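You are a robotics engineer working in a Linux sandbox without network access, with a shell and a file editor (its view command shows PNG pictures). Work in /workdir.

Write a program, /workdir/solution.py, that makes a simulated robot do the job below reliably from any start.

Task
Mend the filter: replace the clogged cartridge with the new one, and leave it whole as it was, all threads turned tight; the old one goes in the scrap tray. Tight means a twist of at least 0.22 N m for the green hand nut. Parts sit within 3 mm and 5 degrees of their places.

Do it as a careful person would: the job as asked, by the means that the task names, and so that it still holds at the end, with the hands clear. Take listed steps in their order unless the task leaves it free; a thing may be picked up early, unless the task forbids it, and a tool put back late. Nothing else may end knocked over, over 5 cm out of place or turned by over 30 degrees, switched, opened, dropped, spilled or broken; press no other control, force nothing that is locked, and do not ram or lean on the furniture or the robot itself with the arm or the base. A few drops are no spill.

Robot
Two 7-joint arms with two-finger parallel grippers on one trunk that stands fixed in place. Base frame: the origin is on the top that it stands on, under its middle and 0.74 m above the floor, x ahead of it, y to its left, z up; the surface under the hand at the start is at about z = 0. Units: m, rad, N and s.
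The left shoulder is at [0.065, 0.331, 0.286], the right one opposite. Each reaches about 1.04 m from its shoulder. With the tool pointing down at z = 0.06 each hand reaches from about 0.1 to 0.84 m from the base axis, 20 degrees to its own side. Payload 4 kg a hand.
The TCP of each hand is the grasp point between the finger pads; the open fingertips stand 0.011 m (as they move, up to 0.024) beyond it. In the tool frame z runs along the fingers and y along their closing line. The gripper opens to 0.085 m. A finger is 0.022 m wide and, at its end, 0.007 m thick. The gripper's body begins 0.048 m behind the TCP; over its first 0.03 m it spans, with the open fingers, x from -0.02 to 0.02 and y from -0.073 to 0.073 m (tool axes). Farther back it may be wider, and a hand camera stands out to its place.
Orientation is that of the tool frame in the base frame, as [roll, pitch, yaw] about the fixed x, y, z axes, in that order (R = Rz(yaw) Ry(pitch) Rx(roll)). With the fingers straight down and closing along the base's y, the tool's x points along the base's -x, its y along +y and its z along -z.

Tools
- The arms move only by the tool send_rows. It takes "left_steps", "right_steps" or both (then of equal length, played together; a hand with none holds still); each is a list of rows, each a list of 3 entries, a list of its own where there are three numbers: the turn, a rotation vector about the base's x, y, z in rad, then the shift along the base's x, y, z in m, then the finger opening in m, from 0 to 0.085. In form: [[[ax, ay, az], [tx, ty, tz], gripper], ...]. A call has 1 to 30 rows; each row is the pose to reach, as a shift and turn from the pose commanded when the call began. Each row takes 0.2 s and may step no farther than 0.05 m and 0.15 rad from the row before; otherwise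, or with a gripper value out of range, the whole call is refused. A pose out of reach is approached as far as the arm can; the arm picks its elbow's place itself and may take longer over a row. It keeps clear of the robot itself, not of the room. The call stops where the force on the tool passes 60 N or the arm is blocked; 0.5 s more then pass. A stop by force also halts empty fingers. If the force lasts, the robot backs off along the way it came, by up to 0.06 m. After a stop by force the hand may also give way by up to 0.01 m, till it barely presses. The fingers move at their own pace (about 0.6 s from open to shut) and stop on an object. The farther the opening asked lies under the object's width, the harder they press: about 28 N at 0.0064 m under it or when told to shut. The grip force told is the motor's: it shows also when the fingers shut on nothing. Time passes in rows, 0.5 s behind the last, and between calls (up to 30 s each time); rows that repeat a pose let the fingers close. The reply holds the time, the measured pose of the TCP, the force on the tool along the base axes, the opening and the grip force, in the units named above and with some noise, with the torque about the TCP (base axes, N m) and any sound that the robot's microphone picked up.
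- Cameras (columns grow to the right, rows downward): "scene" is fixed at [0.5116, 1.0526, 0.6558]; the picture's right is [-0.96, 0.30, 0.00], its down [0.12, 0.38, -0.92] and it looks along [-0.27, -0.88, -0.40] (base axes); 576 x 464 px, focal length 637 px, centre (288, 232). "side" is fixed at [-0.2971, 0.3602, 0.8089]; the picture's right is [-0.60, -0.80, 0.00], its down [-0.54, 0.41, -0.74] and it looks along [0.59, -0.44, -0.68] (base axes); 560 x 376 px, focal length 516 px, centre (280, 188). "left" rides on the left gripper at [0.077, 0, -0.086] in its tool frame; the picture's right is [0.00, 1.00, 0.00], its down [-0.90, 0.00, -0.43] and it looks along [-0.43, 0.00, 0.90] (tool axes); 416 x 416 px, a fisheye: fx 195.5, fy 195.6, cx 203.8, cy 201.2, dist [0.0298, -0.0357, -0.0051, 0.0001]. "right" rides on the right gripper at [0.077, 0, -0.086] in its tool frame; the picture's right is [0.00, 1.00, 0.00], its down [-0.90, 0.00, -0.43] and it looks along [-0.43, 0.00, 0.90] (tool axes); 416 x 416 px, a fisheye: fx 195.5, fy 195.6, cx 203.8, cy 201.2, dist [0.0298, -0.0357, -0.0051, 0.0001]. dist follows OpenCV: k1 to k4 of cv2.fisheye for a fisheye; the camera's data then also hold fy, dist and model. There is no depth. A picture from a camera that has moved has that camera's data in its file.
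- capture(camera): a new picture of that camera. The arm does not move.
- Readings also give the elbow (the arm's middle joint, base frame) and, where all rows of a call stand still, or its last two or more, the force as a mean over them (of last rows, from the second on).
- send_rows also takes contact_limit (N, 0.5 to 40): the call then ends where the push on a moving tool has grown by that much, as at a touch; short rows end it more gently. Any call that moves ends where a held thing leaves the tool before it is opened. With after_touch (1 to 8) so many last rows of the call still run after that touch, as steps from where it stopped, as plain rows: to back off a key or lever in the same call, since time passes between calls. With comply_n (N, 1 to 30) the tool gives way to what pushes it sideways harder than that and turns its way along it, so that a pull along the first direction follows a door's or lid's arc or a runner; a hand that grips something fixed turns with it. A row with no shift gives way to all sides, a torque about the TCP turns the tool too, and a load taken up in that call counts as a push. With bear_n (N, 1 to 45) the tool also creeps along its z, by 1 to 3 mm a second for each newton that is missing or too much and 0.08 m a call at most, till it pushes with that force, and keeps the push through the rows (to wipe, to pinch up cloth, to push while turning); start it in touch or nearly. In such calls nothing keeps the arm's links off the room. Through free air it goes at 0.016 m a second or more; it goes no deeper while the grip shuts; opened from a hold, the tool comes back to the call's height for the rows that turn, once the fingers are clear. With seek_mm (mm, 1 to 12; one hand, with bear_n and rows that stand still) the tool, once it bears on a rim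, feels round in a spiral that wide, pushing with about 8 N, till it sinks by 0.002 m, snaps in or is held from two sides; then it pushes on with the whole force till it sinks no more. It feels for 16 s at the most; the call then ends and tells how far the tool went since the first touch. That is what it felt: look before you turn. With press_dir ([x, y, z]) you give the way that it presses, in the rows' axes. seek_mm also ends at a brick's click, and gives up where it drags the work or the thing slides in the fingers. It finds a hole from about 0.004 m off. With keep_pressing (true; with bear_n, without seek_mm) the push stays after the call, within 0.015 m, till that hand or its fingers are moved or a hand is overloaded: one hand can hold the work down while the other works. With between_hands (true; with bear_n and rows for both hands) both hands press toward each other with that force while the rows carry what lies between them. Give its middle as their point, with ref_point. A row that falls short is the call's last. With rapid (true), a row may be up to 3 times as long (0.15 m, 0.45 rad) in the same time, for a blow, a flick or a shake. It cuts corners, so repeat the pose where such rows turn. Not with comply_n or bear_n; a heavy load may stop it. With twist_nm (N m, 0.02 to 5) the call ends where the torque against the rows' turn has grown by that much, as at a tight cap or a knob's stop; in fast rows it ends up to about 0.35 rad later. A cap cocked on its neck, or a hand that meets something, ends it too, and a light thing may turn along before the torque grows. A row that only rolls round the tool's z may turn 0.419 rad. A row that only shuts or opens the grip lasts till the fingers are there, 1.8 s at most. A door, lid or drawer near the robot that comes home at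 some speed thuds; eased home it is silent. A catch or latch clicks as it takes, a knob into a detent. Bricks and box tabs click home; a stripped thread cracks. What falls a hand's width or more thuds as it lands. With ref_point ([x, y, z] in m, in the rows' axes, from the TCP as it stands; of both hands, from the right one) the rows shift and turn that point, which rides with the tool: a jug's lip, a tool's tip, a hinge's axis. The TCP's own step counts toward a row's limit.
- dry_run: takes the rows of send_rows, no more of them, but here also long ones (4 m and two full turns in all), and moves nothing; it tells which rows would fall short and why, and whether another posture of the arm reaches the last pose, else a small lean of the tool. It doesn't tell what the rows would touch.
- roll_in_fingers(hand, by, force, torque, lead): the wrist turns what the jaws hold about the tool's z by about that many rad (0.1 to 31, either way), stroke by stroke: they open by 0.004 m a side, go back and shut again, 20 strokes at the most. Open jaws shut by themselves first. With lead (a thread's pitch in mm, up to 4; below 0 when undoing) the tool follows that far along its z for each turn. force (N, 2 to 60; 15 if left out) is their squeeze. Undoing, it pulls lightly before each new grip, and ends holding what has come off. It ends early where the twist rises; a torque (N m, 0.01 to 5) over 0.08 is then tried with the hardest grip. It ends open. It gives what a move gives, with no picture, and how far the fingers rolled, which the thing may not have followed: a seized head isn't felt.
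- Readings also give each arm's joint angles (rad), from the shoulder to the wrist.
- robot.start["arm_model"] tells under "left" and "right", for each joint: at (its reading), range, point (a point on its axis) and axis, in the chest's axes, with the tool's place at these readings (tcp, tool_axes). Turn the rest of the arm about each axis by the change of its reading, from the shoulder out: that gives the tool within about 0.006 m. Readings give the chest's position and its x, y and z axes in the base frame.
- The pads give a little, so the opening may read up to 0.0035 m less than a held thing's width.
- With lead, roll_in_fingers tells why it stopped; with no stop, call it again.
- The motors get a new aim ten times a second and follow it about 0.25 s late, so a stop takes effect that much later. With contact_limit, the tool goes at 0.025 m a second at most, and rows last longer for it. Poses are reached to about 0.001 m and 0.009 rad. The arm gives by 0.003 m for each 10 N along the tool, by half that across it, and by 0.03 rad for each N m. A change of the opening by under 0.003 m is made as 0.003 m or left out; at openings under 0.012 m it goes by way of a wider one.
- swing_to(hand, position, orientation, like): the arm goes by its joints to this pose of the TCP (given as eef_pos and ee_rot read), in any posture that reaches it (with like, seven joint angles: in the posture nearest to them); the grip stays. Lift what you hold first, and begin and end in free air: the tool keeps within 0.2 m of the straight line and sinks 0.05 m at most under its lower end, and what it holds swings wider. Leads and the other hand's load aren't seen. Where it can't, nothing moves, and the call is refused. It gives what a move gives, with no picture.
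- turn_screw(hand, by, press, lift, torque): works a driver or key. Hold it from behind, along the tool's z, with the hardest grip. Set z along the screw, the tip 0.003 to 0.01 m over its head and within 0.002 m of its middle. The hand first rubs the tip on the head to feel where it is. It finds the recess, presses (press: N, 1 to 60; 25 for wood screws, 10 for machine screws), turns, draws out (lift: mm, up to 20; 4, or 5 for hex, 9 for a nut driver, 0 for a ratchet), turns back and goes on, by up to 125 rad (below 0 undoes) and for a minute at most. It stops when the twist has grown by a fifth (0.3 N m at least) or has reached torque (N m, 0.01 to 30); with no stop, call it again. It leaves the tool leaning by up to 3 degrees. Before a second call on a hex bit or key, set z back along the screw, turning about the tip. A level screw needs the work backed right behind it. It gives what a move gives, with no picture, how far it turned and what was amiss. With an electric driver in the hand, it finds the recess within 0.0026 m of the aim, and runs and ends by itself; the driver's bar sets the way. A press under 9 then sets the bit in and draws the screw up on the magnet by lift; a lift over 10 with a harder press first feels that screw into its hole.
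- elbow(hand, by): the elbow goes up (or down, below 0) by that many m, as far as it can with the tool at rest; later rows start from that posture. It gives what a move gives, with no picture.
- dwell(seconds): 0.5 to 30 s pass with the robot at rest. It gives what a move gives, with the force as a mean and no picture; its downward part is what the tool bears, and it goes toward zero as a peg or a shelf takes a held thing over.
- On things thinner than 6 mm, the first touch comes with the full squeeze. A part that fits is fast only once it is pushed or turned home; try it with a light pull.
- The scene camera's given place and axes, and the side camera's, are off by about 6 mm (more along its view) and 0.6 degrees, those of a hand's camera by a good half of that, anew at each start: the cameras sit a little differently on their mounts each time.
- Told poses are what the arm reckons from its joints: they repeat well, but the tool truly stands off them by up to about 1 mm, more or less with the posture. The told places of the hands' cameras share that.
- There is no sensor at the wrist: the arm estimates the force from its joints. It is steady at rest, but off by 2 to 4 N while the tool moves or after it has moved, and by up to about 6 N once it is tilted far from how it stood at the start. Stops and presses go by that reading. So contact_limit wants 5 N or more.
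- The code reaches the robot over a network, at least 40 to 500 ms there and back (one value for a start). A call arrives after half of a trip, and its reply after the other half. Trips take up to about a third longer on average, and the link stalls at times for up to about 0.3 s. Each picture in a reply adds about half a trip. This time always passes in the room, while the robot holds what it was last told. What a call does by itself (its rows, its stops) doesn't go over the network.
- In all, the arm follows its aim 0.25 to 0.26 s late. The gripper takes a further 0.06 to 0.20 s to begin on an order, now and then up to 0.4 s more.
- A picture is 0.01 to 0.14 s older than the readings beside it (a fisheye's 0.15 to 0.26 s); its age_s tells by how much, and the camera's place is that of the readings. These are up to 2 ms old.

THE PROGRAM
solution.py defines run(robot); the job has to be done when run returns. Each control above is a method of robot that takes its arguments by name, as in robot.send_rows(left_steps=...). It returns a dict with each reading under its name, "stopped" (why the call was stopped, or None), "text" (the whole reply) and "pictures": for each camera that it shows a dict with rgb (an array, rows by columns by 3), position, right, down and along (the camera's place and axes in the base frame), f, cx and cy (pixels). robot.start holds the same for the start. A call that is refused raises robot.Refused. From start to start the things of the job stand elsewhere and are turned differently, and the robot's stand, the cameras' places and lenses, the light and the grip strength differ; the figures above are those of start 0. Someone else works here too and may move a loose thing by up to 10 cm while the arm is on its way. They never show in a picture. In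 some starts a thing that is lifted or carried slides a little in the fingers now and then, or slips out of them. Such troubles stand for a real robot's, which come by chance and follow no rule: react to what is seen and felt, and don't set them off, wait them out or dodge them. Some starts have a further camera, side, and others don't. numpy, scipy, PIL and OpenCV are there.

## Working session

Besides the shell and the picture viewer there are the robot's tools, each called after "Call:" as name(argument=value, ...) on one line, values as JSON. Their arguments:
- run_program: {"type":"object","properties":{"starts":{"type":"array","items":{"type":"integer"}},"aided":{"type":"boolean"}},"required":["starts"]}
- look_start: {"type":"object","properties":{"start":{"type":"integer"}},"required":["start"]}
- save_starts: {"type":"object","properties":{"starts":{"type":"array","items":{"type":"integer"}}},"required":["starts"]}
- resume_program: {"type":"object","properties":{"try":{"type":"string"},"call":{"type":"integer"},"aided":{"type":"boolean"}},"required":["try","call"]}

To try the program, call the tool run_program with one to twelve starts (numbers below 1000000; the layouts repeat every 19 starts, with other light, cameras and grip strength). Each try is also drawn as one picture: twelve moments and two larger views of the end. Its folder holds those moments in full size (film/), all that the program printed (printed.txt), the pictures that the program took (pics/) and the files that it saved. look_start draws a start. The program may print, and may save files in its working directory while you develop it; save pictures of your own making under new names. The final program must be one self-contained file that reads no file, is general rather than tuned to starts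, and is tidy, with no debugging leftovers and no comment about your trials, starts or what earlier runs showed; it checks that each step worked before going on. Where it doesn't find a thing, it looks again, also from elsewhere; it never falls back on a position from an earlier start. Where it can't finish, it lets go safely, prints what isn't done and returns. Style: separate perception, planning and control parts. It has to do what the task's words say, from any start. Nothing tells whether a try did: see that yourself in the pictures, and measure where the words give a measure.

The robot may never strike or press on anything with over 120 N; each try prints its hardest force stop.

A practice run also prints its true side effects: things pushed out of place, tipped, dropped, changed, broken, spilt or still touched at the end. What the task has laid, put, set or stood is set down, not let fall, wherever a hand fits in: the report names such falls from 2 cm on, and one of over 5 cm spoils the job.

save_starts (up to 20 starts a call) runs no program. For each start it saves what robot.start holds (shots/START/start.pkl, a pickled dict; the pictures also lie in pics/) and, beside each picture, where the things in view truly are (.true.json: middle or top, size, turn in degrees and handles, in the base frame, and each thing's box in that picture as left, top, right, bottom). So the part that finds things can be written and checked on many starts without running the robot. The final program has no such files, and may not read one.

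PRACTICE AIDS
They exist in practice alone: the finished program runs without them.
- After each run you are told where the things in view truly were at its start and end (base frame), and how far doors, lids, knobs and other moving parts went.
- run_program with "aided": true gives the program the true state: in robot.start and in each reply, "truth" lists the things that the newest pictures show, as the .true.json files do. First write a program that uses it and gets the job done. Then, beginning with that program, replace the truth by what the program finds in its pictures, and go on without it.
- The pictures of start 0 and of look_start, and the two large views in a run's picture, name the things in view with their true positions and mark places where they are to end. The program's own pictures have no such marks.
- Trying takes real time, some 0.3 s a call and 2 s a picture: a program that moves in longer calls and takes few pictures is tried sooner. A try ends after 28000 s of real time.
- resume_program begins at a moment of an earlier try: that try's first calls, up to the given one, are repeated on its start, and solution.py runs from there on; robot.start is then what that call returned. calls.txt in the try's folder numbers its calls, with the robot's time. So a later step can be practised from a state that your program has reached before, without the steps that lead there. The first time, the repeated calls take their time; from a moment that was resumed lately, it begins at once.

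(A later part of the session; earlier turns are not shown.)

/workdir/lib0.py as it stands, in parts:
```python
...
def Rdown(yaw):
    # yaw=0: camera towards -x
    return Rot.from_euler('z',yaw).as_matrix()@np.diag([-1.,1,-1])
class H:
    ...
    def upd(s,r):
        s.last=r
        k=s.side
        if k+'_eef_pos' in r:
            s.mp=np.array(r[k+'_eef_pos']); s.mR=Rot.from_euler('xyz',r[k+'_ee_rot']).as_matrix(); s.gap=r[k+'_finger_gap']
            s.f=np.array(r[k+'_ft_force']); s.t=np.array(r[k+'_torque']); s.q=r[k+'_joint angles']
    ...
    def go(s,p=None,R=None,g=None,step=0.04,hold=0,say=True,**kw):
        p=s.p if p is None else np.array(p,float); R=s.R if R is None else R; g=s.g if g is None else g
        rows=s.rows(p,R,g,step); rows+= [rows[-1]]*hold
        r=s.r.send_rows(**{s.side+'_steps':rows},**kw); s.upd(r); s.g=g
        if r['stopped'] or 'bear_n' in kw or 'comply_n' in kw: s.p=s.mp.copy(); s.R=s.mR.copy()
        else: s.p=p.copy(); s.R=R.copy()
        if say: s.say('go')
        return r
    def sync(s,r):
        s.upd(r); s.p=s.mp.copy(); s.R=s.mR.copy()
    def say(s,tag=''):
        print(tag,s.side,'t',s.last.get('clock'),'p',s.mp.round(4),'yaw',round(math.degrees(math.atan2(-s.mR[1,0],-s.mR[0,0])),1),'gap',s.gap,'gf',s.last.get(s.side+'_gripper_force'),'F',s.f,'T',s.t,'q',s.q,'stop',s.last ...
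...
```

Call:
run_program(starts=[0], aided=true)

```text
start 0: the program ran to its end; ended at 17 s after 33 calls; force stops 0; side effects: none; picture: runs/002_start0/film.png
truly, at the start (base frame, m): new cartridge middle [0.27, 0.208, 0.048], turned 124.0 degrees; filter bell middle [0.189, 0.07, 0.101], turned -90.0 degrees; clamp yoke middle [0.189, 0.07, 0.146], turned -90.0 degrees; green hand nut middle [0.189, 0.126, 0.165], turned -90.0 degrees; green hand nut middle [0.189, 0.014, 0.165], turned -90.0 degrees; scrap tray top [0.178, -0.125, 0.004], turned 79.0 degrees; filter leaflet middle [0.483, 0.132, 0.133], turned -82.0 degrees; scrap tray middle [0.178, -0.125, 0.018], turned -101.0 degrees
truly, at the end (base frame, m): new cartridge middle [0.27, 0.208, 0.048], turned 124.0 degrees; filter bell middle [0.189, 0.07, 0.101], turned -90.0 degrees; clamp yoke middle [0.189, 0.07, 0.146], turned -90.0 degrees; green hand nut middle [0.189, 0.126, 0.165], turned -90.0 degrees; green hand nut middle [0.189, 0.014, 0.165], turned -90.0 degrees; scrap tray top [0.178, -0.125, 0.004], turned 79.0 degrees; filter leaflet middle [0.483, 0.132, 0.133], turned -82.0 degrees; scrap tray middle [0.178, -0.125, 0.018], turned -101.0 degrees
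ort by 0.007 m and 0.087 rad; another posture of the arm reaches the last pose)
right -45 every row is in reach
right -90 every row is in reach
right -135 every row is in reach
go right t 4.0 p [ 0.3491 -0.2504  0.3505] yaw -0.0 gap 0.0852 gf 0.1 F [-0.4  1.4 -1.5] T [-0.3  -0.05 -0.01] q [0.213, -0.026, -0.049, 1.745, -0.003, 1.421, 2.88] stop None
dict_keys(['stopped', 'text', 'clock', 'left_eef_pos', 'left_ee_rot', 'left_ft_force', 'left_torque', 'left_finger_gap', 'left_gripper_force', 'left_joint angles', 'left_elbow', 'right_eef_pos', 'right_ee_rot', 'right_ft_force', 'right_torque', 'right_finger_gap', 'right_gripper_force', 'right_joint angles', 'right_elbow', "right joints allow a turn about the tool's z of", 'chest position', 'chest axes', 'truth', 'pictures']) [] 3.1572165489196777
clock: 4.0
left_eef_pos: [0.3099, 0.2142, 0.4033]
left_ee_rot: [-3.141, 0.0, -3.14]
left_ft_force: [-0.1, 0.0, 0.0]
left_torque: [0.01, 0.0, -0.01]
left_finger_gap: 0.0852
left_gripper_force: 0.1
left_joint angles: [1.464, -0.187, 0.841, 1.658, 0.138, 1.607, 2.513]
left_elbow: [0.0601, 0.4042, 0.7002]
right_eef_pos: [0.3491, -0.2504, 0.3505]
right_ee_rot: [3.14, 0.002, -3.142]
right_ft_force: [-0.4, 1.4, -1.5]
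right_torque: [-0.3, -0.05, -0.01]
right_finger_gap: 0.0852
right_gripper_force: 0.1
right_joint angles: [0.213, -0.026, -0.049, 1.745, -0.003, 1.421, 2.88]
right_elbow: [0.0501, -0.3379, 0.706]
right joints allow a turn about the tool's z of: [5.934, -0.175]
chest position: [0.0001, 0.0001, 0.2858]
chest axes: [[1.0, -0.0001, 0.0], [0.0001, 1.0, 0.0], [0.0, 0.0, 1.0]]
go left t 6.0 p [0.1894 0.0693 0.2996] yaw 0.1 gap 0.0852 gf 0.1 F [0.3 0.7 0.2] T [-0.06  0.22 -0.03] q [1.59, -0.035, 0.469, 1.916, 0.017, 1.257, 2.014] stop None
dict_keys(['stopped', 'text', 'taken', 'truth', 'pictures']) taken
go left t 7.2 p [0.1893 0.0696 0.2203] yaw 0.1 gap 0.0852 gf 0.1 F [-1.1  0.7  0.2] T [-0.05 -0.19 -0.03] q [1.541, 0.066, 0.466, 2.105, -0.037, 0.981, 2.084] stop None
go left t 8.4 p [0.1892 0.1261 0.2051] yaw 0.1 gap 0.0852 gf 0.0 F [-1.   0.5  0.8] T [-0.02 -0.13  0.03] q [1.485, -0.037, 0.478, 2.26, 0.019, 0.911, 2.121] stop None
go left t 12.1 p [0.1892 0.1261 0.2148] yaw 90.0 gap 0.0852 gf 0.1 F [ 0.4  0.4 -1.1] T [-0.11  0.09  0.04] q [1.37, -0.044, 0.36, 2.231, 0.016, 0.958, 0.552] stop None
go left t 15.8 p [0.1894 0.126  0.2147] yaw 179.3 gap 0.0852 gf 0.1 F [-0.9 -0.3 -0.4] T [ 0.13  0.06 -0.09] q [1.25, -0.044, 0.243, 2.231, 0.012, 0.951, -1.004] stop None
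```

```bash
cd /workdir; ls runs/002_start0 runs/002_start0/*/; head -c 5000 runs/002_start0/printed.txt | cut -c1-400 | head -20; head -40 runs/002_start0/calls.txt | cut -c1-200
```

```text
runs/002_start0:
calls.txt
film
film.png
pics
printed.txt
solution.py

runs/002_start0/film/:
00_0s.png
01_0s.png
02_6s.png
03_6s.png
04_9s.png
05_9s.png
06_12s.png
07_12s.png
08_16s.png
09_16s.png
10_17s.png
11_17s.png

runs/002_start0/pics/:
000_left.json
000_left.png
000_right.json
000_right.png
000_scene.json
000_scene.png
000_side.json
000_side.png
020_left.json
020_left.png
022_left.json
022_left.png
024_left.json
024_left.png
025_scene.json
025_scene.png
026_side.json
026_side.png
028_left.json
028_left.png
029_scene.json
029_scene.png
030_side.json
030_side.png
032_left.json
032_left.png
033_scene.json
033_scene.png
034_side.json
034_side.png
['Refused', 'start']
[{'name': 'new cartridge', 'centre': [0.27, 0.208, 0.048], 'size': [0.042, 0.04, 0.096], 'yaw': 124.0, 'tilt': 0, 'foot_top_z': [0.0, 0.096]}, {'name': 'filter bell', 'centre': [0.189, 0.07, 0.101], 'size': [0.056, 0.055, 0.121], 'yaw': -90.0, 'tilt': 0, 'foot_top_z': [0.04, 0.161]}, {'name': 'clamp yoke', 'centre': [0.189, 0.07, 0.146], 'size': [0.14, 0.026, 0.012], 'yaw': -90.0, 'tilt': 0, 'foot
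left 0 every row is in reach
left 45 every row is in reach
left 90 every row is in reach
left 135 every row is in reach
left 179 every row is in reach
left -45 every row is in reach
left -90 every row is in reach
left -135 left hand would fall short: row 3 (row 3: joint 1, 7 at its end (1 is at the shoulder); short by 0.032 m and 0.279 rad; another posture of the arm reaches the last pose)
right 0 every row is in reach
right 45 every row is in reach
right 90 every row is in reach
right 135 every row is in reach
right 179 right hand would fall short: row 3, 4 (row 3: joint 6, 7 at its end (1 is at the shoulder); short by 0.007 m and 0.087 rad; another posture of the arm reaches the last pose)
right -45 every row is in reach
right -90 every row is in reach
right -135 every row is in reach
go right t 4.0 p [ 0.3491 -0.2504  0.3505] yaw -0.0 gap 0.0852 gf 0.1 F [-0.4  1.4 -1.5] T [-0.3  -0.05 -0.01] q [0.213, -0.026, -0.049, 1.745, -0.003, 1.421, 2.88] stop None
dict_keys(['stopped', 'text', 'clock', 'left_eef_pos', 'left_ee_rot', 'left_ft_force', 'left_torque', 'left_finger_gap', 'left_gripper_force', 'left_joint angles', 'left_elbow', 'right_eef_pos', 'right_ee_rot', 'right_ft_force', 'right_torque', 'right_finger_gap', 'right_gripper_force', 'right_joint angles', 'right_elbow', "right joints allow a turn about the tool's z of", 'chest position', 'chest
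1 0.1 s dry_run
2 0.2 s dry_run
3 0.4 s dry_run
4 0.5 s dry_run
5 0.7 s dry_run
6 0.8 s dry_run
7 0.9 s dry_run
8 1.1 s dry_run
9 1.2 s dry_run
10 1.4 s dry_run
11 1.5 s dry_run
12 1.6 s dry_run
13 1.8 s dry_run
14 1.9 s dry_run
15 2.0 s dry_run
16 2.2 s dry_run
17 4.0 s send_rows
18 6.0 s send_rows
19 6.1 s capture
20 7.2 s send_rows
21 7.3 s capture
22 8.4 s send_rows
23 8.6 s capture
24 8.8 s capture
25 9.0 s capture
26 12.1 s send_rows
27 12.3 s capture
28 12.5 s capture
29 12.7 s capture
30 15.8 s send_rows
31 16.0 s capture
32 16.2 s capture
33 16.4 s capture
```

View /workdir/runs/002_start0/film.png

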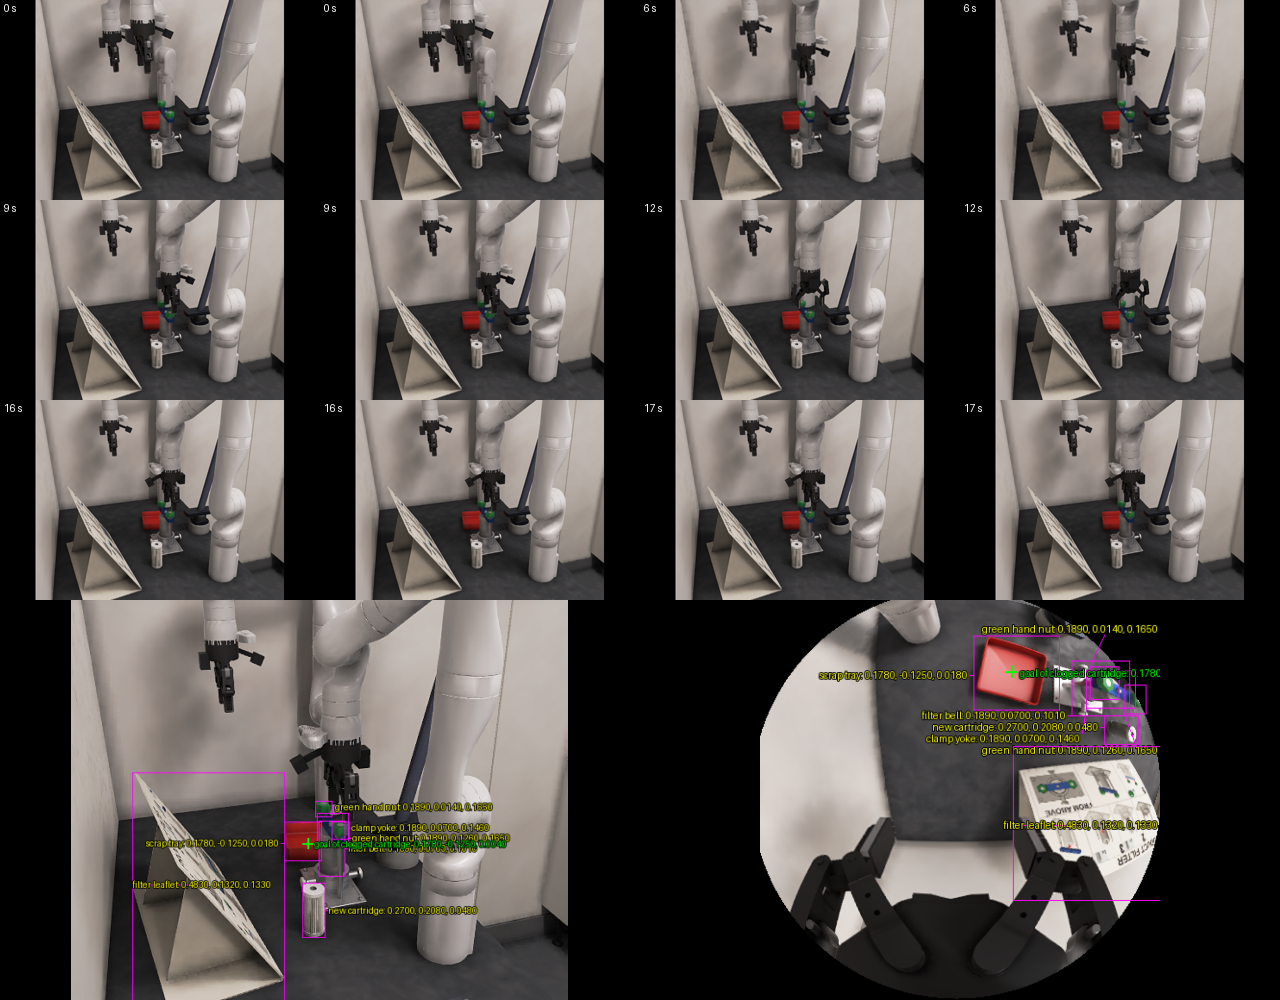

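```bash
cd /workdir && cat > tile.py <<'E'
import sys,cv2,numpy as np,os
# tile.py out cols height files...
out=sys.argv[1]; cols=int(sys.argv[2]); h=int(sys.argv[3]); ims=[]
for f in sys.argv[4:]:
    crop=None
    if ':' in f: f,c=f.split(':'); crop=list(map(int,c.split(',')))
    im=cv2.imread(f)
    if crop: im=im[crop[1]:crop[3],crop[0]:crop[2]]
    im=cv2.resize(im,(int(im.shape[1]*h/im.shape[0]),h),interpolation=cv2.INTER_CUBIC if h>im.shape[0] else cv2.INTER_AREA)
    cv2.putText(im,os.path.basename(f)[:-4],(4,16),0,0.5,(0,255,255),1); ims.append(im)
rows=[np.hstack(ims[i:i+cols]) for i in range(0,len(ims),cols)]
W=max(r.shape[1] for r in rows)
cv2.imwrite(out,np.vstack([np.pad(r,((0,0),(0,W-r.shape[1]),(0,0))) for r in rows]))
E
P=runs/002_start0/pics; python3 tile.py v/t.png 3 620 $P/020_left.png $P/022_left.png $P/024_left.png $P/028_left.png $P/032_left.png $P/029_scene.png:170,120,400,400
```

```text
(no output)
```

View /workdir/v/t.png

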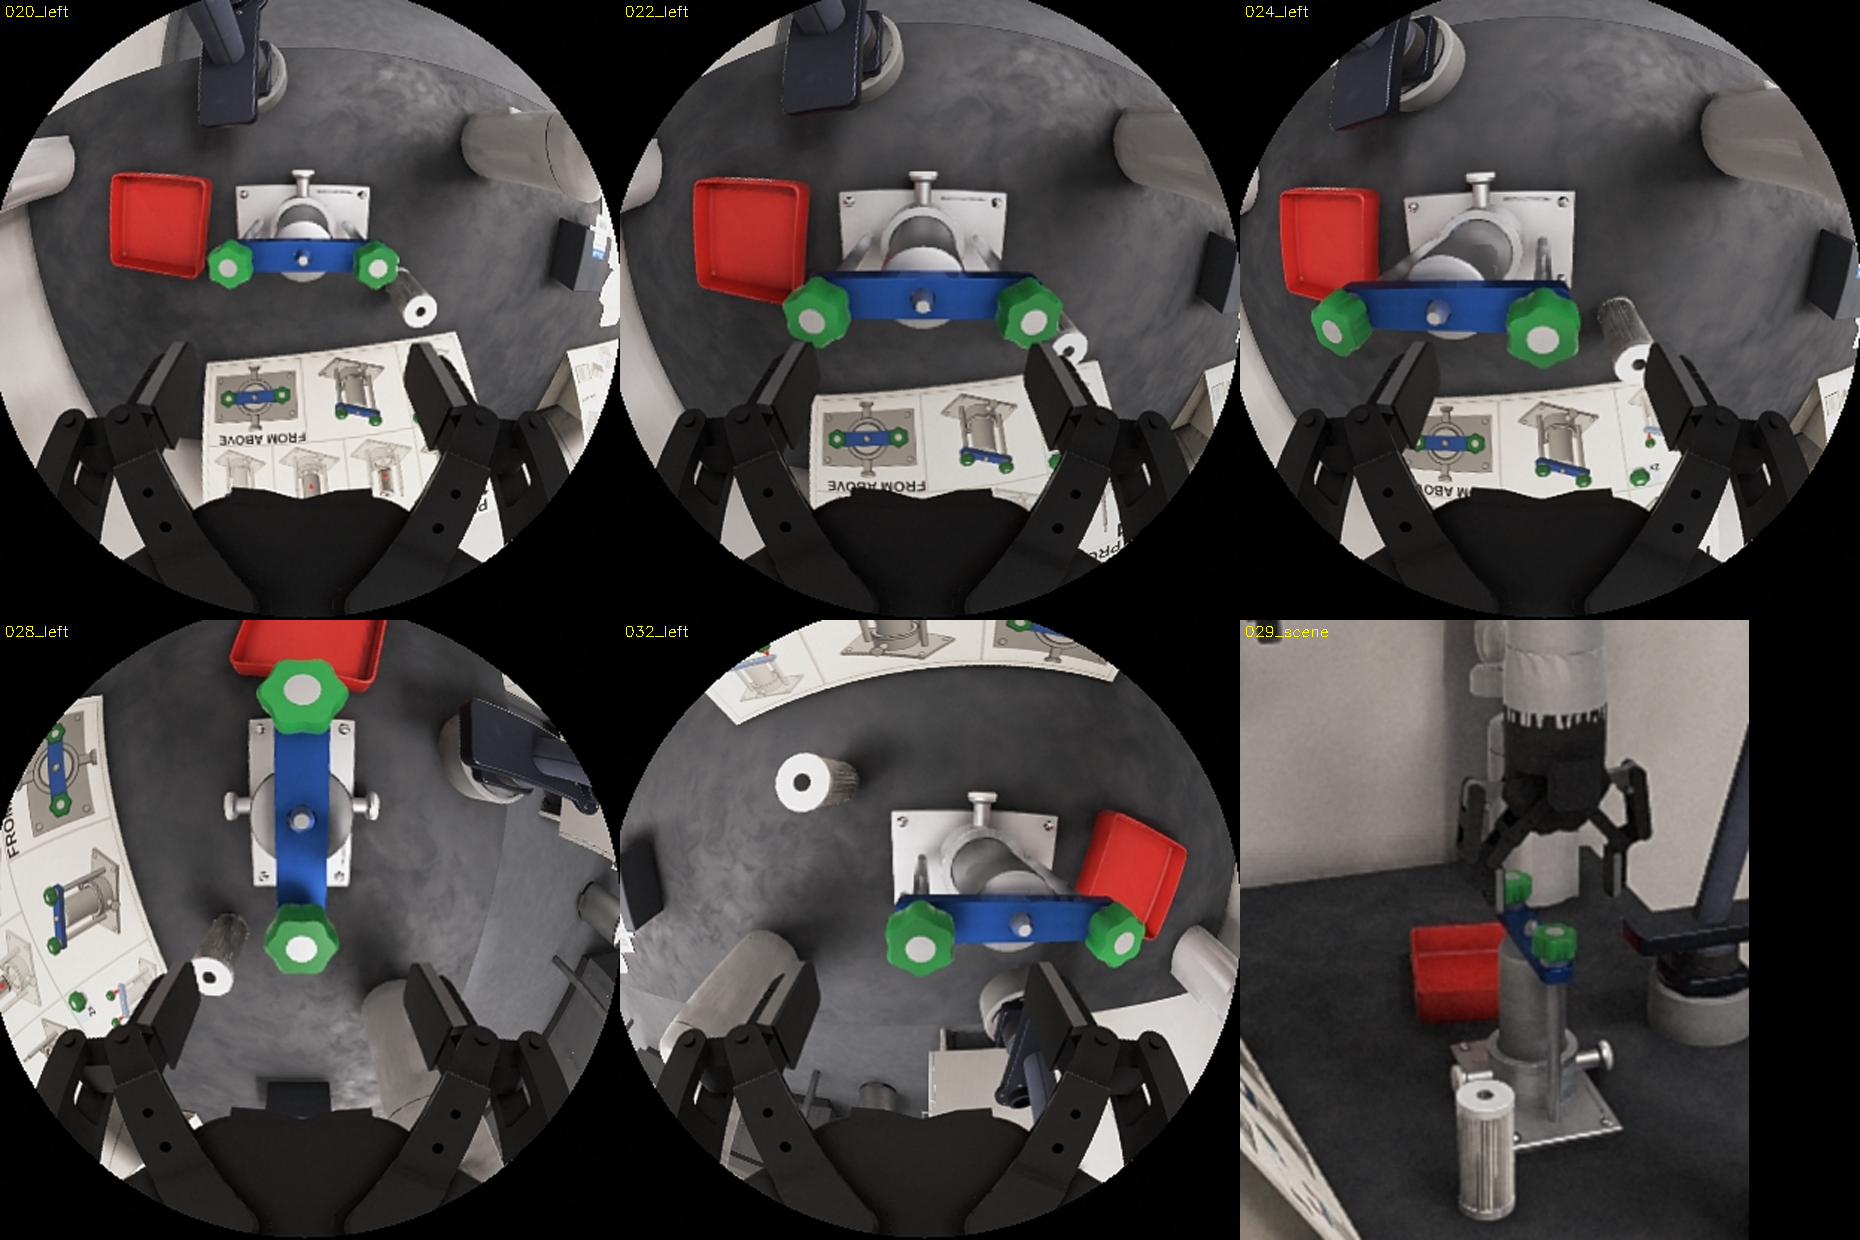

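```bash
cd /workdir && cat > exp2.py <<'E'
def tr(r,name):
    return [(t['centre'],t['yaw'],t['tilt']) for t in r.get('truth',[]) if name in t['name'] and 'centre' in t]
def run(robot):
    L=H(robot,'left'); R=H(robot,'right')
    c=np.array([0.189,0.07,0.0])
    R.go([0.35,-0.25,0.35])
    L.go(c+[0,0.056,0.30])
    L.go(c+[0,0.056,0.21],g=0.05)
    L.go(c+[0,0.056,0.181],g=0.05,step=0.01)
    robot.capture(camera='left')
    L.go(g=0.025,hold=3)
    r=robot.capture(camera='left')
    for i in range(8):
        t=time.time()
        r=robot.roll_in_fingers(hand='left',by=-6.28,force=30,lead=-2)
        L.sync(r); L.say('roll'); print(r['text'].split('\n')[0],'|',[ (k,v) for k,v in r.items() if not k.startswith(('left_','right_','chest','text','truth','pictures'))],time.time()-t)
        r=robot.capture(camera='left'); print(tr(r,'nut'))
        if L.gap<0.036: break
    robot.capture(camera='scene')
    robot.capture(camera='side')
E
cat lib0.py exp2.py > solution.py
```

```text
(no output)
```

Call:
run_program(starts=[0], aided=true)

```text
start 0: the program ran to its end; ended at 258 s after 23 calls; force stops 0; side effects: fh nut0 is still touched; picture: runs/003_start0/film.png
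truly, at the start (base frame, m): new cartridge middle [0.27, 0.208, 0.048], turned 124.0 degrees; filter bell middle [0.189, 0.07, 0.101], turned -90.0 degrees; clamp yoke middle [0.189, 0.07, 0.146], turned -90.0 degrees; green hand nut middle [0.189, 0.126, 0.165], turned -90.0 degrees; green hand nut middle [0.189, 0.014, 0.165], turned -90.0 degrees; scrap tray top [0.178, -0.125, 0.004], turned 79.0 degrees; filter leaflet middle [0.483, 0.132, 0.133], turned -82.0 degrees; scrap tray middle [0.178, -0.125, 0.018], turned -101.0 degrees
truly, at the end (base frame, m): new cartridge middle [0.27, 0.208, 0.048], turned 124.0 degrees; filter bell middle [0.189, 0.07, 0.101], turned -90.0 degrees; clamp yoke middle [0.189, 0.07, 0.146], turned -90.0 degrees; green hand nut middle [0.188, 0.126, 0.178], turned 179.0 degrees; green hand nut middle [0.189, 0.014, 0.165], turned -90.0 degrees; scrap tray top [0.178, -0.125, 0.004], turned 79.0 degrees; filter leaflet middle [0.483, 0.132, 0.133], turned -82.0 degrees; scrap tray middle [0.178, -0.125, 0.018], turned -101.0 degrees
0.09] q [1.183, 0.016, 0.194, 2.304, -0.01, 0.817, -0.979] stop None
clock: 37.0 | [('stopped', None), ('clock', 37.0), ('fingers rolled', -6.283), ('strokes', 3)] 65.91182661056519
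[([0.189, 0.126, 0.166], -90.0, 0), ([0.189, 0.014, 0.165], -90.0, 0)]
roll left t 76.3 p [0.1896 0.1267 0.1852] yaw -179.8 gap 0.0524 gf 0.1 F [-0.9  0.4  0.2] T [ 0.06 -0.07  0.07] q [0.895, 0.016, -0.103, 2.295, 0.0, 0.82, -1.0] stop None
clock: 76.3 | [('stopped', None), ('clock', 76.3), ('fingers rolled', -6.283), ('strokes', 4)] 78.33222103118896
[([0.189, 0.126, 0.167], -90.0, 0), ([0.189, 0.014, 0.165], -90.0, 0)]
roll left t 115.8 p [0.1893 0.1267 0.1866] yaw 179.9 gap 0.0524 gf 0.1 F [-0.9  0.8 -0.1] T [-0.17 -0.15  0.04] q [0.733, 0.021, -0.281, 2.283, 0.021, 0.831, -1.025] stop None
clock: 115.8 | [('stopped', None), ('clock', 115.8), ('fingers rolled', -6.283), ('strokes', 4)] 57.259517431259155
[([0.189, 0.126, 0.169], -91.0, 0), ([0.189, 0.014, 0.165], -90.0, 0)]
roll left t 154.3 p [0.1884 0.1261 0.1882] yaw 179.8 gap 0.0524 gf 0.0 F [-0.2  0.4  0.4] T [-0.03  0.02 -0.14] q [0.637, 0.028, -0.401, 2.272, 0.045, 0.846, -1.065] stop None
clock: 154.3 | [('stopped', None), ('clock', 154.3), ('fingers rolled', -6.283), ('strokes', 4)] 47.51603627204895
[([0.189, 0.126, 0.17], -91.0, 0), ([0.189, 0.014, 0.165], -90.0, 0)]
roll left t 193.9 p [0.189  0.1263 0.1899] yaw 179.7 gap 0.0524 gf 0.0 F [-0.6 -0.1 -0.9] T [-0.11  0.06 -0.18] q [0.599, 0.028, -0.44, 2.265, 0.047, 0.853, -1.063] stop None
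clock: 193.9 | [('stopped', None), ('clock', 193.9), ('fingers rolled', -6.283), ('strokes', 4)] 44.034764766693115
[([0.189, 0.126, 0.171], -90.0, 0), ([0.189, 0.014, 0.165], -90.0, 0)]
roll left t 234.6 p [0.1884 0.1261 0.1917] yaw 179.5 gap 0.0524 gf 0.0 F [ 0.4  0.4 -0.2] T [-0.07  0.1  -0.07] q [0.569, 0.024, -0.468, 2.262, 0.045, 0.862, -1.058] stop None
clock: 234.6 | [('stopped', None), ('clock', 234.6), ('fingers rolled', -6.283), ('strokes', 4)] 51.788323640823364
[([0.189, 0.126, 0.172], -91.0, 0), ([0.189, 0.014, 0.165], -90.0, 0)]
roll left t 256.8 p [0.1881 0.1259 0.1977] yaw -90.5 gap 0.0352 gf 27.8 F [-0.7  0.5 -0.4] T [ 0.01 -0.08 -0.05] q [0.592, 0.012, -0.443, 2.246, 0.037, 0.89, -2.62] stop it has come off its thread and is still held
clock: 256.8 | [('stopped', 'it has come off its thread and is still held'), ('clock', 256.8), ('fingers rolled', -4.712), ('strokes', 3)] 30.48796772956848
[([0.188, 0.126, 0.178], 179.0, 2), ([0.189, 0.014, 0.165], -90.0, 0)]
```

```bash
cd /workdir; head -9 runs/003_start0/printed.txt; cat runs/003_start0/calls.txt; P=runs/003_start0/pics; ls $P | grep png; python3 tile.py v/t.png 3 620 $P/006_left.png $P/008_left.png $P/010_left.png $P/022_left.png $P/023_scene.png:170,120,400,400 $P/024_side.png:130,130,400,376
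```

```text
go right t 1.8 p [ 0.3496 -0.2505  0.3503] yaw -0.0 gap 0.0852 gf 0.1 F [0.  1.3 0.3] T [-0.38  0.03  0.05] q [0.213, -0.026, -0.049, 1.745, -0.003, 1.419, 2.882] stop None
go left t 3.4 p [0.1885 0.126  0.3   ] yaw 0.1 gap 0.0852 gf 0.1 F [-1.1  0.4 -0.2] T [0.02 0.02 0.02] q [1.541, -0.171, 0.443, 2.023, 0.08, 1.276, 2.012] stop None
go left t 4.7 p [0.189  0.1255 0.2101] yaw 0.1 gap 0.0504 gf 0.1 F [-0.7  0.3  0.6] T [-0.01 -0.03  0.15] q [1.499, -0.044, 0.482, 2.246, 0.026, 0.935, 2.107] stop None
go left t 5.9 p [0.1893 0.1254 0.1809] yaw 0.1 gap 0.0504 gf 0.1 F [-0.4  1.   0.8] T [-0.13  0.09 -0.01] q [1.478, 0.023, 0.49, 2.309, -0.012, 0.815, 2.161] stop None
go left t 7.9 p [0.1893 0.1263 0.1811] yaw 0.1 gap 0.0352 gf 24.9 F [-1.4  3.6  2.2] T [-0.08 -0.13 -0.04] q [1.478, 0.021, 0.49, 2.309, -0.01, 0.817, 2.159] stop None
roll left t 37.0 p [0.1894 0.1264 0.1831] yaw 179.9 gap 0.0532 gf 0.1 F [-0.9  0.5 -0.1] T [-0.16 -0.11 -0.09] q [1.183, 0.016, 0.194, 2.304, -0.01, 0.817, -0.979] stop None
clock: 37.0 | [('stopped', None), ('clock', 37.0), ('fingers rolled', -6.283), ('strokes', 3)] 65.91182661056519
[([0.189, 0.126, 0.166], -90.0, 0), ([0.189, 0.014, 0.165], -90.0, 0)]
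roll left t 76.3 p [0.1896 0.1267 0.1852] yaw -179.8 gap 0.0524 gf 0.1 F [-0.9  0.4  0.2] T [ 0.06 -0.07  0.07] q [0.895, 0.016, -0.103, 2.295, 0.0, 0.82, -1.0] stop None
1 1.8 s send_rows
2 3.4 s send_rows
3 4.7 s send_rows
4 5.9 s send_rows
5 6.0 s capture
6 7.9 s send_rows
7 8.1 s capture
8 37.0 s roll_in_fingers
9 37.1 s capture
10 76.3 s roll_in_fingers
11 76.4 s capture
12 115.8 s roll_in_fingers
13 116.0 s capture
14 154.3 s roll_in_fingers
15 154.5 s capture
16 193.9 s roll_in_fingers
17 194.1 s capture
18 234.6 s roll_in_fingers
19 234.7 s capture
20 256.8 s roll_in_fingers
21 256.9 s capture
22 257.2 s capture
23 257.4 s capture
000_left.png
000_right.png
000_scene.png
000_side.png
006_left.png
008_left.png
011_left.png
014_left.png
017_left.png
020_left.png
023_left.png
026_left.png
029_left.png
030_scene.png
031_side.png[ WARN:0@0.038] global loadsave.cpp:275 findDecoder imread_('runs/003_start0/pics/010_left.png'): can't open/read file: check file path/integrity
Traceback (most recent call last):
  File "/workdir/tile.py", line 9, in <module>
    im=cv2.resize(im,(int(im.shape[1]*h/im.shape[0]),h),interpolation=cv2.INTER_CUBIC if h>im.shape[0] else cv2.INTER_AREA)
                          ^^^^^^^^
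AttributeError: 'NoneType' object has no attribute 'shape'
```

View /workdir/v/t.png

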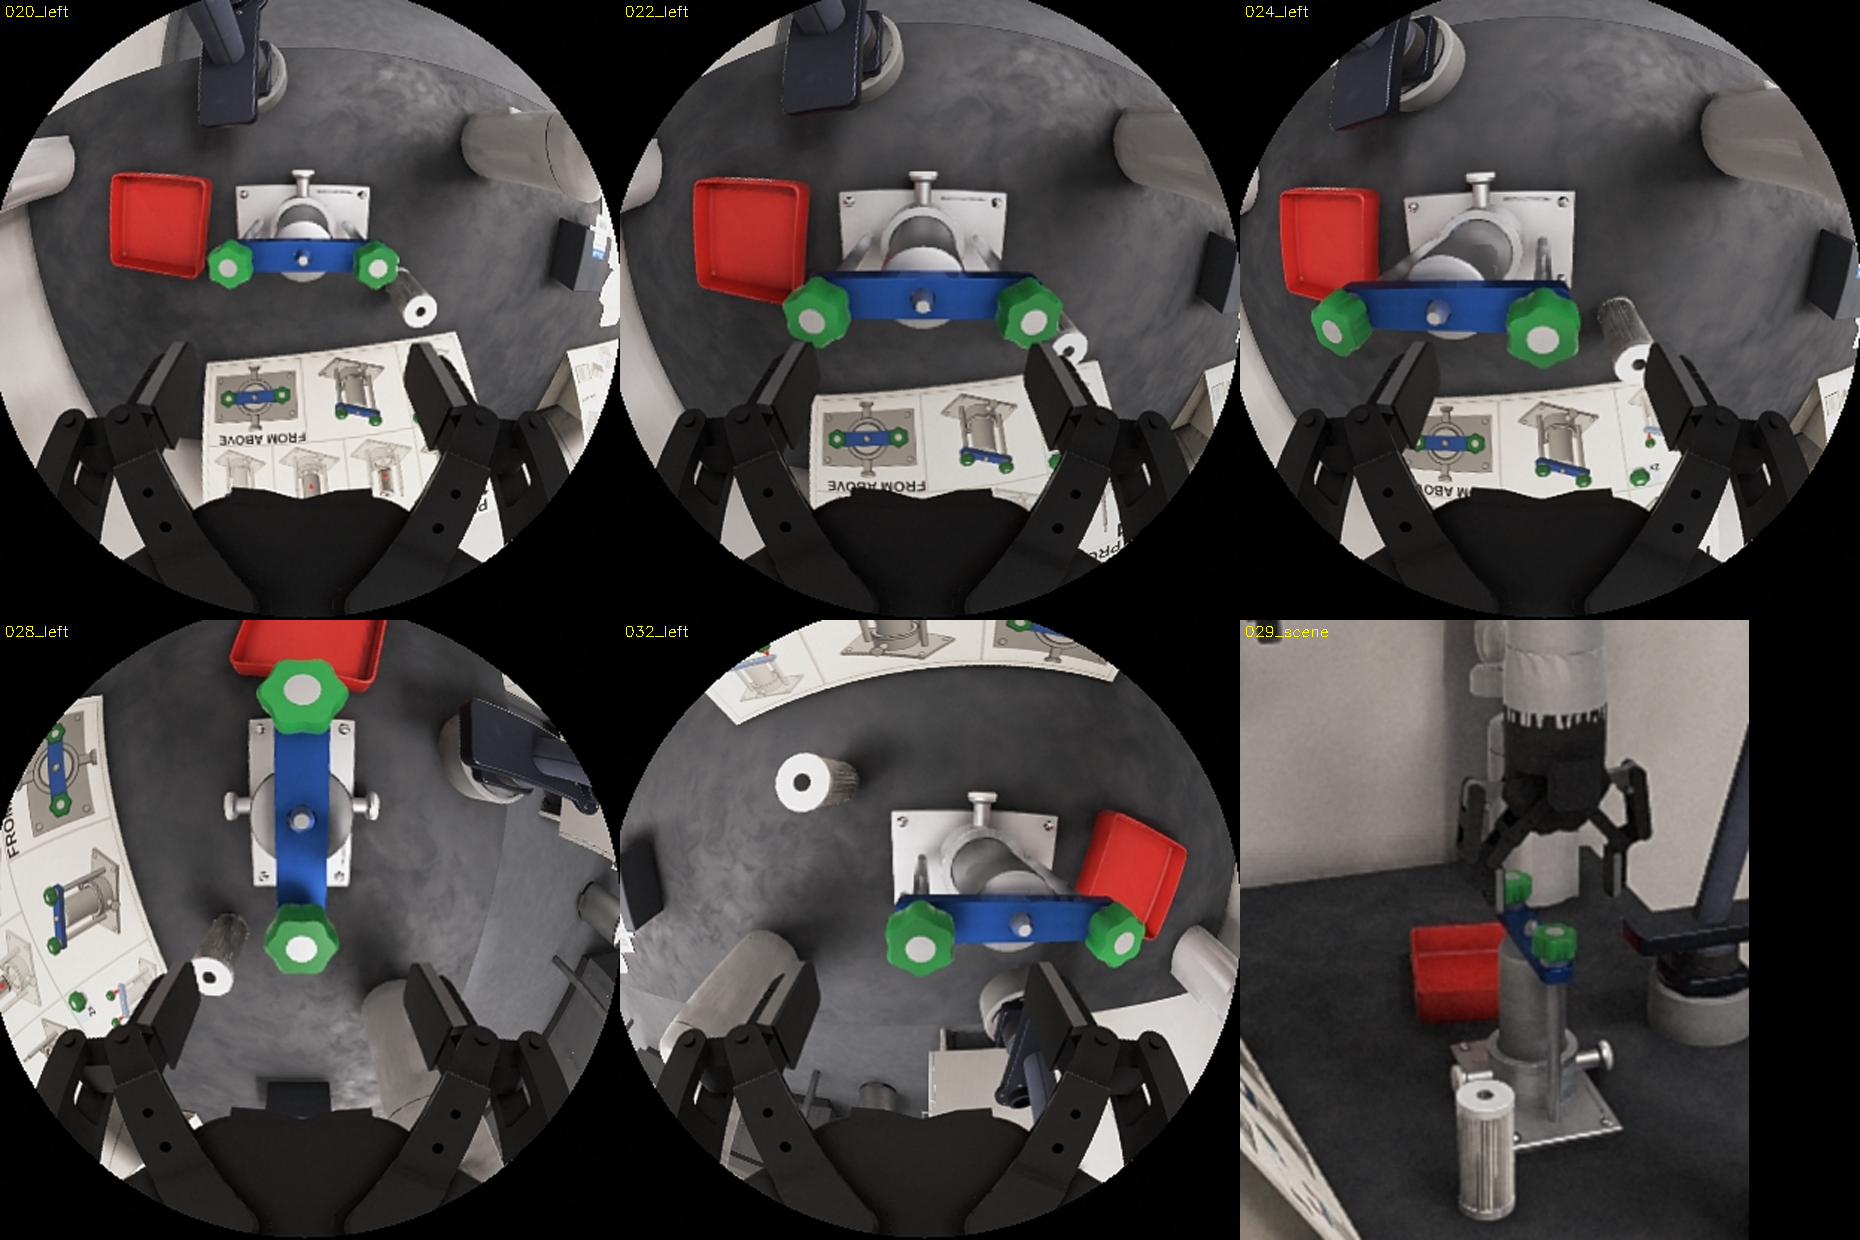

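```bash
cd /workdir && P=runs/003_start0/pics; python3 tile.py v/t.png 3 520 $P/006_left.png $P/008_left.png $P/026_left.png $P/029_left.png $P/030_scene.png:170,120,400,400 $P/031_side.png:130,130,400,376
```

```text
(no output)
```

View /workdir/v/t.png

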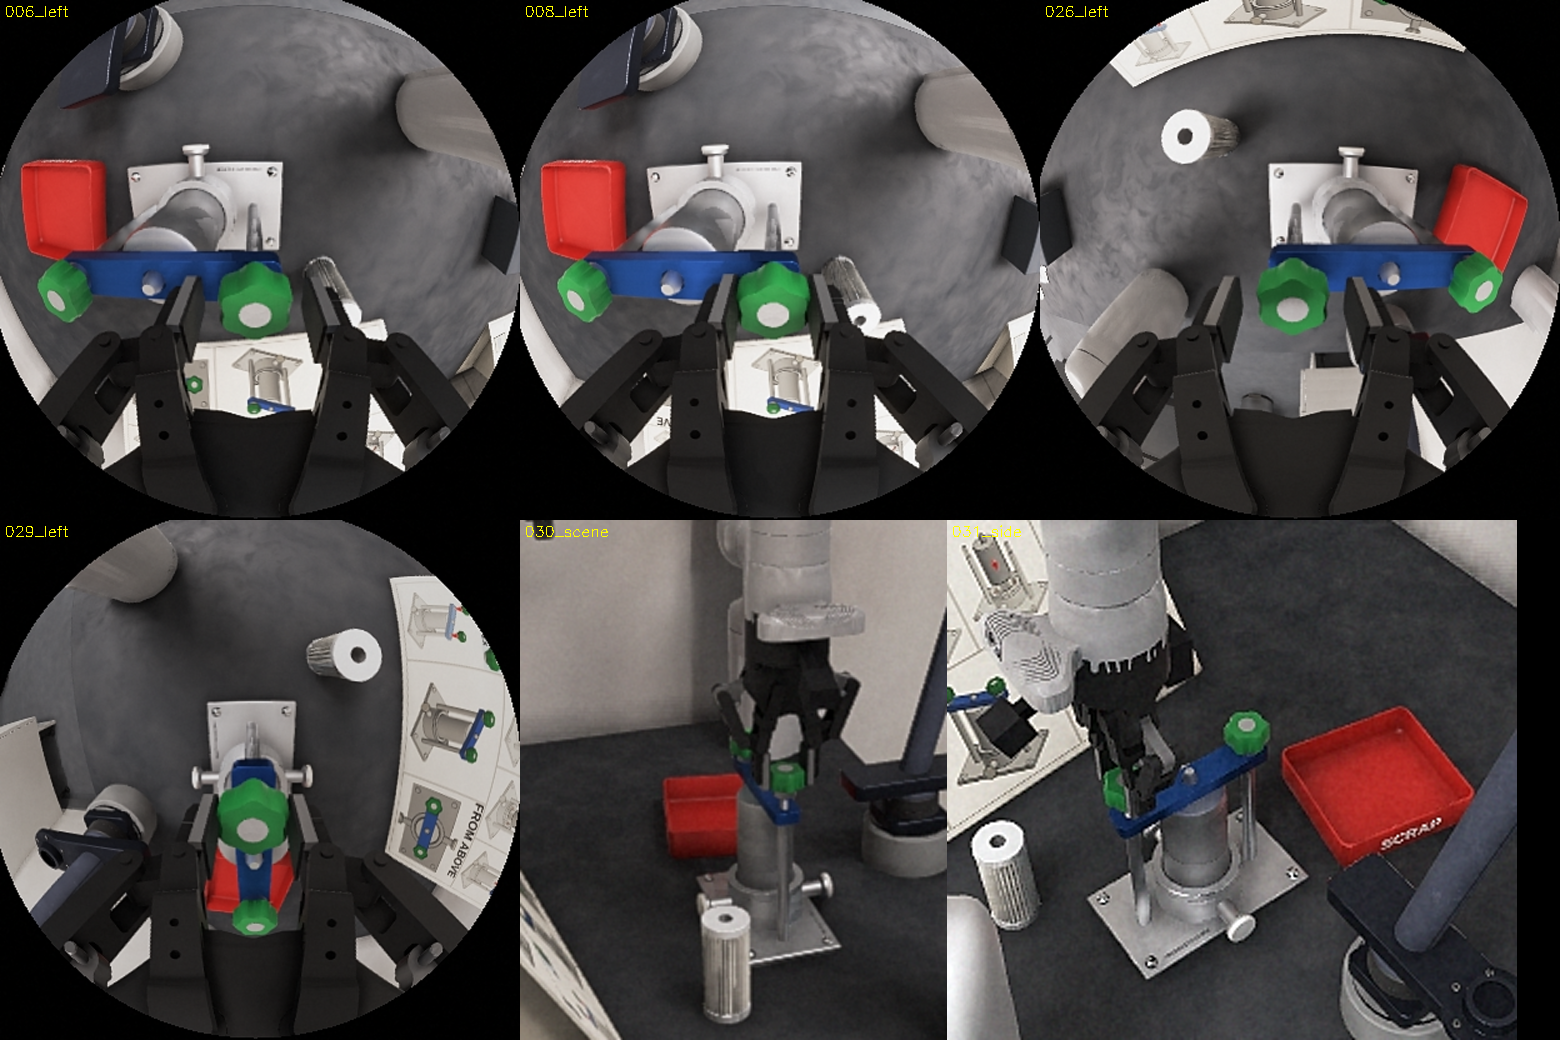

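```bash
cd /workdir && cat >> lib0.py <<'E'
def tr(r,name):
    return [(t['centre'],t['yaw'],t['tilt']) for t in r.get('truth',[]) if name in t['name'] and 'centre' in t]
def roll(h,ang,g=None,step=0.41,pre=0,post=None,say=True,**kw):
    g=h.g if g is None else g
    n=math.ceil(abs(ang)/step)
    rows=[[[0,0,0],[0,0,0],g]]*pre+[[[0,0,ang*i/n],[0,0,0],g] for i in range(1,n+1)]
    if post is not None: rows+=[[[0,0,ang],[0,0,0],post]]; g=post
    r=h.r.send_rows(**{h.side+'_steps':rows},**kw); h.upd(r); h.g=g
    if r['stopped']: h.R=h.mR.copy()
    else: h.R=Rot.from_euler('z',ang).as_matrix()@h.R
    if say: h.say('roll')
    return r
def unscrew(robot,h,xy):
    h.go([*xy,0.21],Rdown(math.radians(-30)),g=0.05)
    h.go([*xy,0.181],step=0.01)
    tot=0
    for i in range(10):
        z=0.181+min(tot,6.4*6.283)/6.283*0.00125
        roll(h,5.2,g=0.025,pre=1); tot+=5.2
        h.go([*xy,z+0.005],hold=2)
        if h.f[2]>-5: break
        h.go([*xy,z+0.001],say=False)
        roll(h,-5.2,g=0.045,pre=1)
    print('turns',tot/6.283)
E
cat > exp3.py <<'E'
def run(robot):
    L=H(robot,'left'); R=H(robot,'right')
    c=np.array([0.189,0.07,0.0])
    R.go([0.35,-0.25,0.35])
    L.go(c+[0,0.056,0.30])
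    t=time.time()
    unscrew(robot,L,(0.189,0.126))
    print('real',time.time()-t)
    r=robot.capture(camera='left'); print(tr(r,'nut'))
E
cat lib0.py exp3.py > solution.py
```

```text
(no output)
```

Call:
run_program(starts=[0], aided=true)

```text
start 0: the program ran to its end; ended at 117 s after 35 calls; force stops 0; side effects: fh nut0 is still touched; picture: runs/004_start0/film.png
truly, at the start (base frame, m): new cartridge middle [0.27, 0.208, 0.048], turned 124.0 degrees; filter bell middle [0.189, 0.07, 0.101], turned -90.0 degrees; clamp yoke middle [0.189, 0.07, 0.146], turned -90.0 degrees; green hand nut middle [0.189, 0.126, 0.165], turned -90.0 degrees; green hand nut middle [0.189, 0.014, 0.165], turned -90.0 degrees; scrap tray top [0.178, -0.125, 0.004], turned 79.0 degrees; filter leaflet middle [0.483, 0.132, 0.133], turned -82.0 degrees; scrap tray middle [0.178, -0.125, 0.018], turned -101.0 degrees
truly, at the end (base frame, m): new cartridge middle [0.27, 0.208, 0.048], turned 124.0 degrees; filter bell middle [0.189, 0.07, 0.101], turned -90.0 degrees; clamp yoke middle [0.189, 0.07, 0.146], turned -90.0 degrees; green hand nut middle [0.189, 0.126, 0.176], turned 147.0 degrees; green hand nut middle [0.189, 0.014, 0.165], turned -90.0 degrees; scrap tray top [0.178, -0.125, 0.004], turned 79.0 degrees; filter leaflet middle [0.483, 0.132, 0.133], turned -82.0 degrees; scrap tray middle [0.178, -0.125, 0.018], turned -101.0 degrees
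 21.3 F [-1.2  2.   3. ] T [-0.1  -0.07  0.  ] q [0.866, 0.023, -0.141, 2.288, 0.007, 0.827, -2.548] stop None
go left t 59.1 p [0.1889 0.1264 0.185 ] yaw -92.0 gap 0.0308 gf 21.2 F [  0.3  -1.2 -12.5] T [-0.15 -0.09  0.07] q [0.864, 0.023, -0.141, 2.288, 0.007, 0.827, -2.546] stop None
roll left t 66.3 p [0.1889 0.1259 0.1843] yaw -30.3 gap 0.0448 gf 0.1 F [-0.3  0.9  0.5] T [-0.22  0.05  0.13] q [0.649, 0.033, -0.36, 2.283, 0.016, 0.826, 2.651] stop None
roll left t 72.7 p [0.1891 0.1267 0.1866] yaw -92.0 gap 0.0308 gf 22.0 F [0.3 5.9 5. ] T [-0.16  0.12 -0.04] q [0.766, 0.026, -0.239, 2.279, 0.009, 0.838, -2.546] stop None
go left t 73.9 p [0.1891 0.1267 0.1866] yaw -92.0 gap 0.0308 gf 20.8 F [ 2.6  2.8 -8.9] T [-0.17  0.12 -0.01] q [0.764, 0.026, -0.237, 2.278, 0.007, 0.84, -2.543] stop None
roll left t 80.8 p [0.1896 0.1256 0.1863] yaw -29.9 gap 0.0448 gf 0.0 F [-0.3  1.  -0.2] T [-0.22  0.11  0.19] q [-0.229, 0.541, -1.677, 2.257, 0.63, 1.045, 1.848] stop None
roll left t 86.9 p [0.1892 0.1263 0.1871] yaw -92.0 gap 0.0308 gf 21.1 F [0.  4.5 2.1] T [-0.08 -0.04 -0.08] q [0.775, 0.023, -0.236, 2.278, 0.014, 0.84, -2.555] stop None
go left t 88.1 p [0.1892 0.1264 0.1871] yaw -92.1 gap 0.0308 gf 21.3 F [  0.   -0.6 -10.7] T [-0.1  -0.08 -0.06] q [0.773, 0.023, -0.236, 2.279, 0.014, 0.84, -2.553] stop None
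roll left t 95.4 p [0.189  0.1253 0.1868] yaw -30.0 gap 0.0448 gf 0.0 F [-0.7  0.4 -0.5] T [-0.15  0.01 -0.06] q [-0.131, 0.117, -1.201, 2.26, 0.147, 0.841, 2.501] stop None
roll left t 101.8 p [0.1891 0.1263 0.1874] yaw -92.1 gap 0.0308 gf 16.9 F [-0.7  2.1  3.2] T [ 0.04  0.09 -0.01] q [0.681, 0.026, -0.323, 2.276, 0.009, 0.841, -2.543] stop None
go left t 103.1 p [0.1891 0.1263 0.1874] yaw -92.1 gap 0.0308 gf 16.6 F [  0.5  -1.2 -12.7] T [0.01 0.08 0.03] q [0.681, 0.026, -0.321, 2.276, 0.007, 0.841, -2.541] stop None
roll left t 109.7 p [0.1895 0.1258 0.1879] yaw -30.1 gap 0.0448 gf 0.0 F [-0.8  0.6  0.1] T [-0.17  0.01 -0.04] q [-0.251, 0.499, -1.66, 2.253, 0.588, 1.023, 1.911] stop None
roll left t 115.6 p [0.1895 0.1257 0.1888] yaw -92.1 gap 0.0308 gf 21.6 F [-1.1  2.8  4.4] T [-0.21 -0.04  0.08] q [0.651, 0.026, -0.363, 2.269, 0.021, 0.846, -2.564] stop None
go left t 116.9 p [0.1892 0.1258 0.1929] yaw -92.3 gap 0.0308 gf 21.0 F [-0.2  0.4 -0.5] T [-0.14  0.04 -0.07] q [0.648, 0.017, -0.363, 2.262, 0.016, 0.862, -2.55] stop None
turns 6.621040904026739
real 197.01037907600403
[([0.189, 0.126, 0.176], 147.0, 0), ([0.189, 0.014, 0.165], -90.0, 0)]
```

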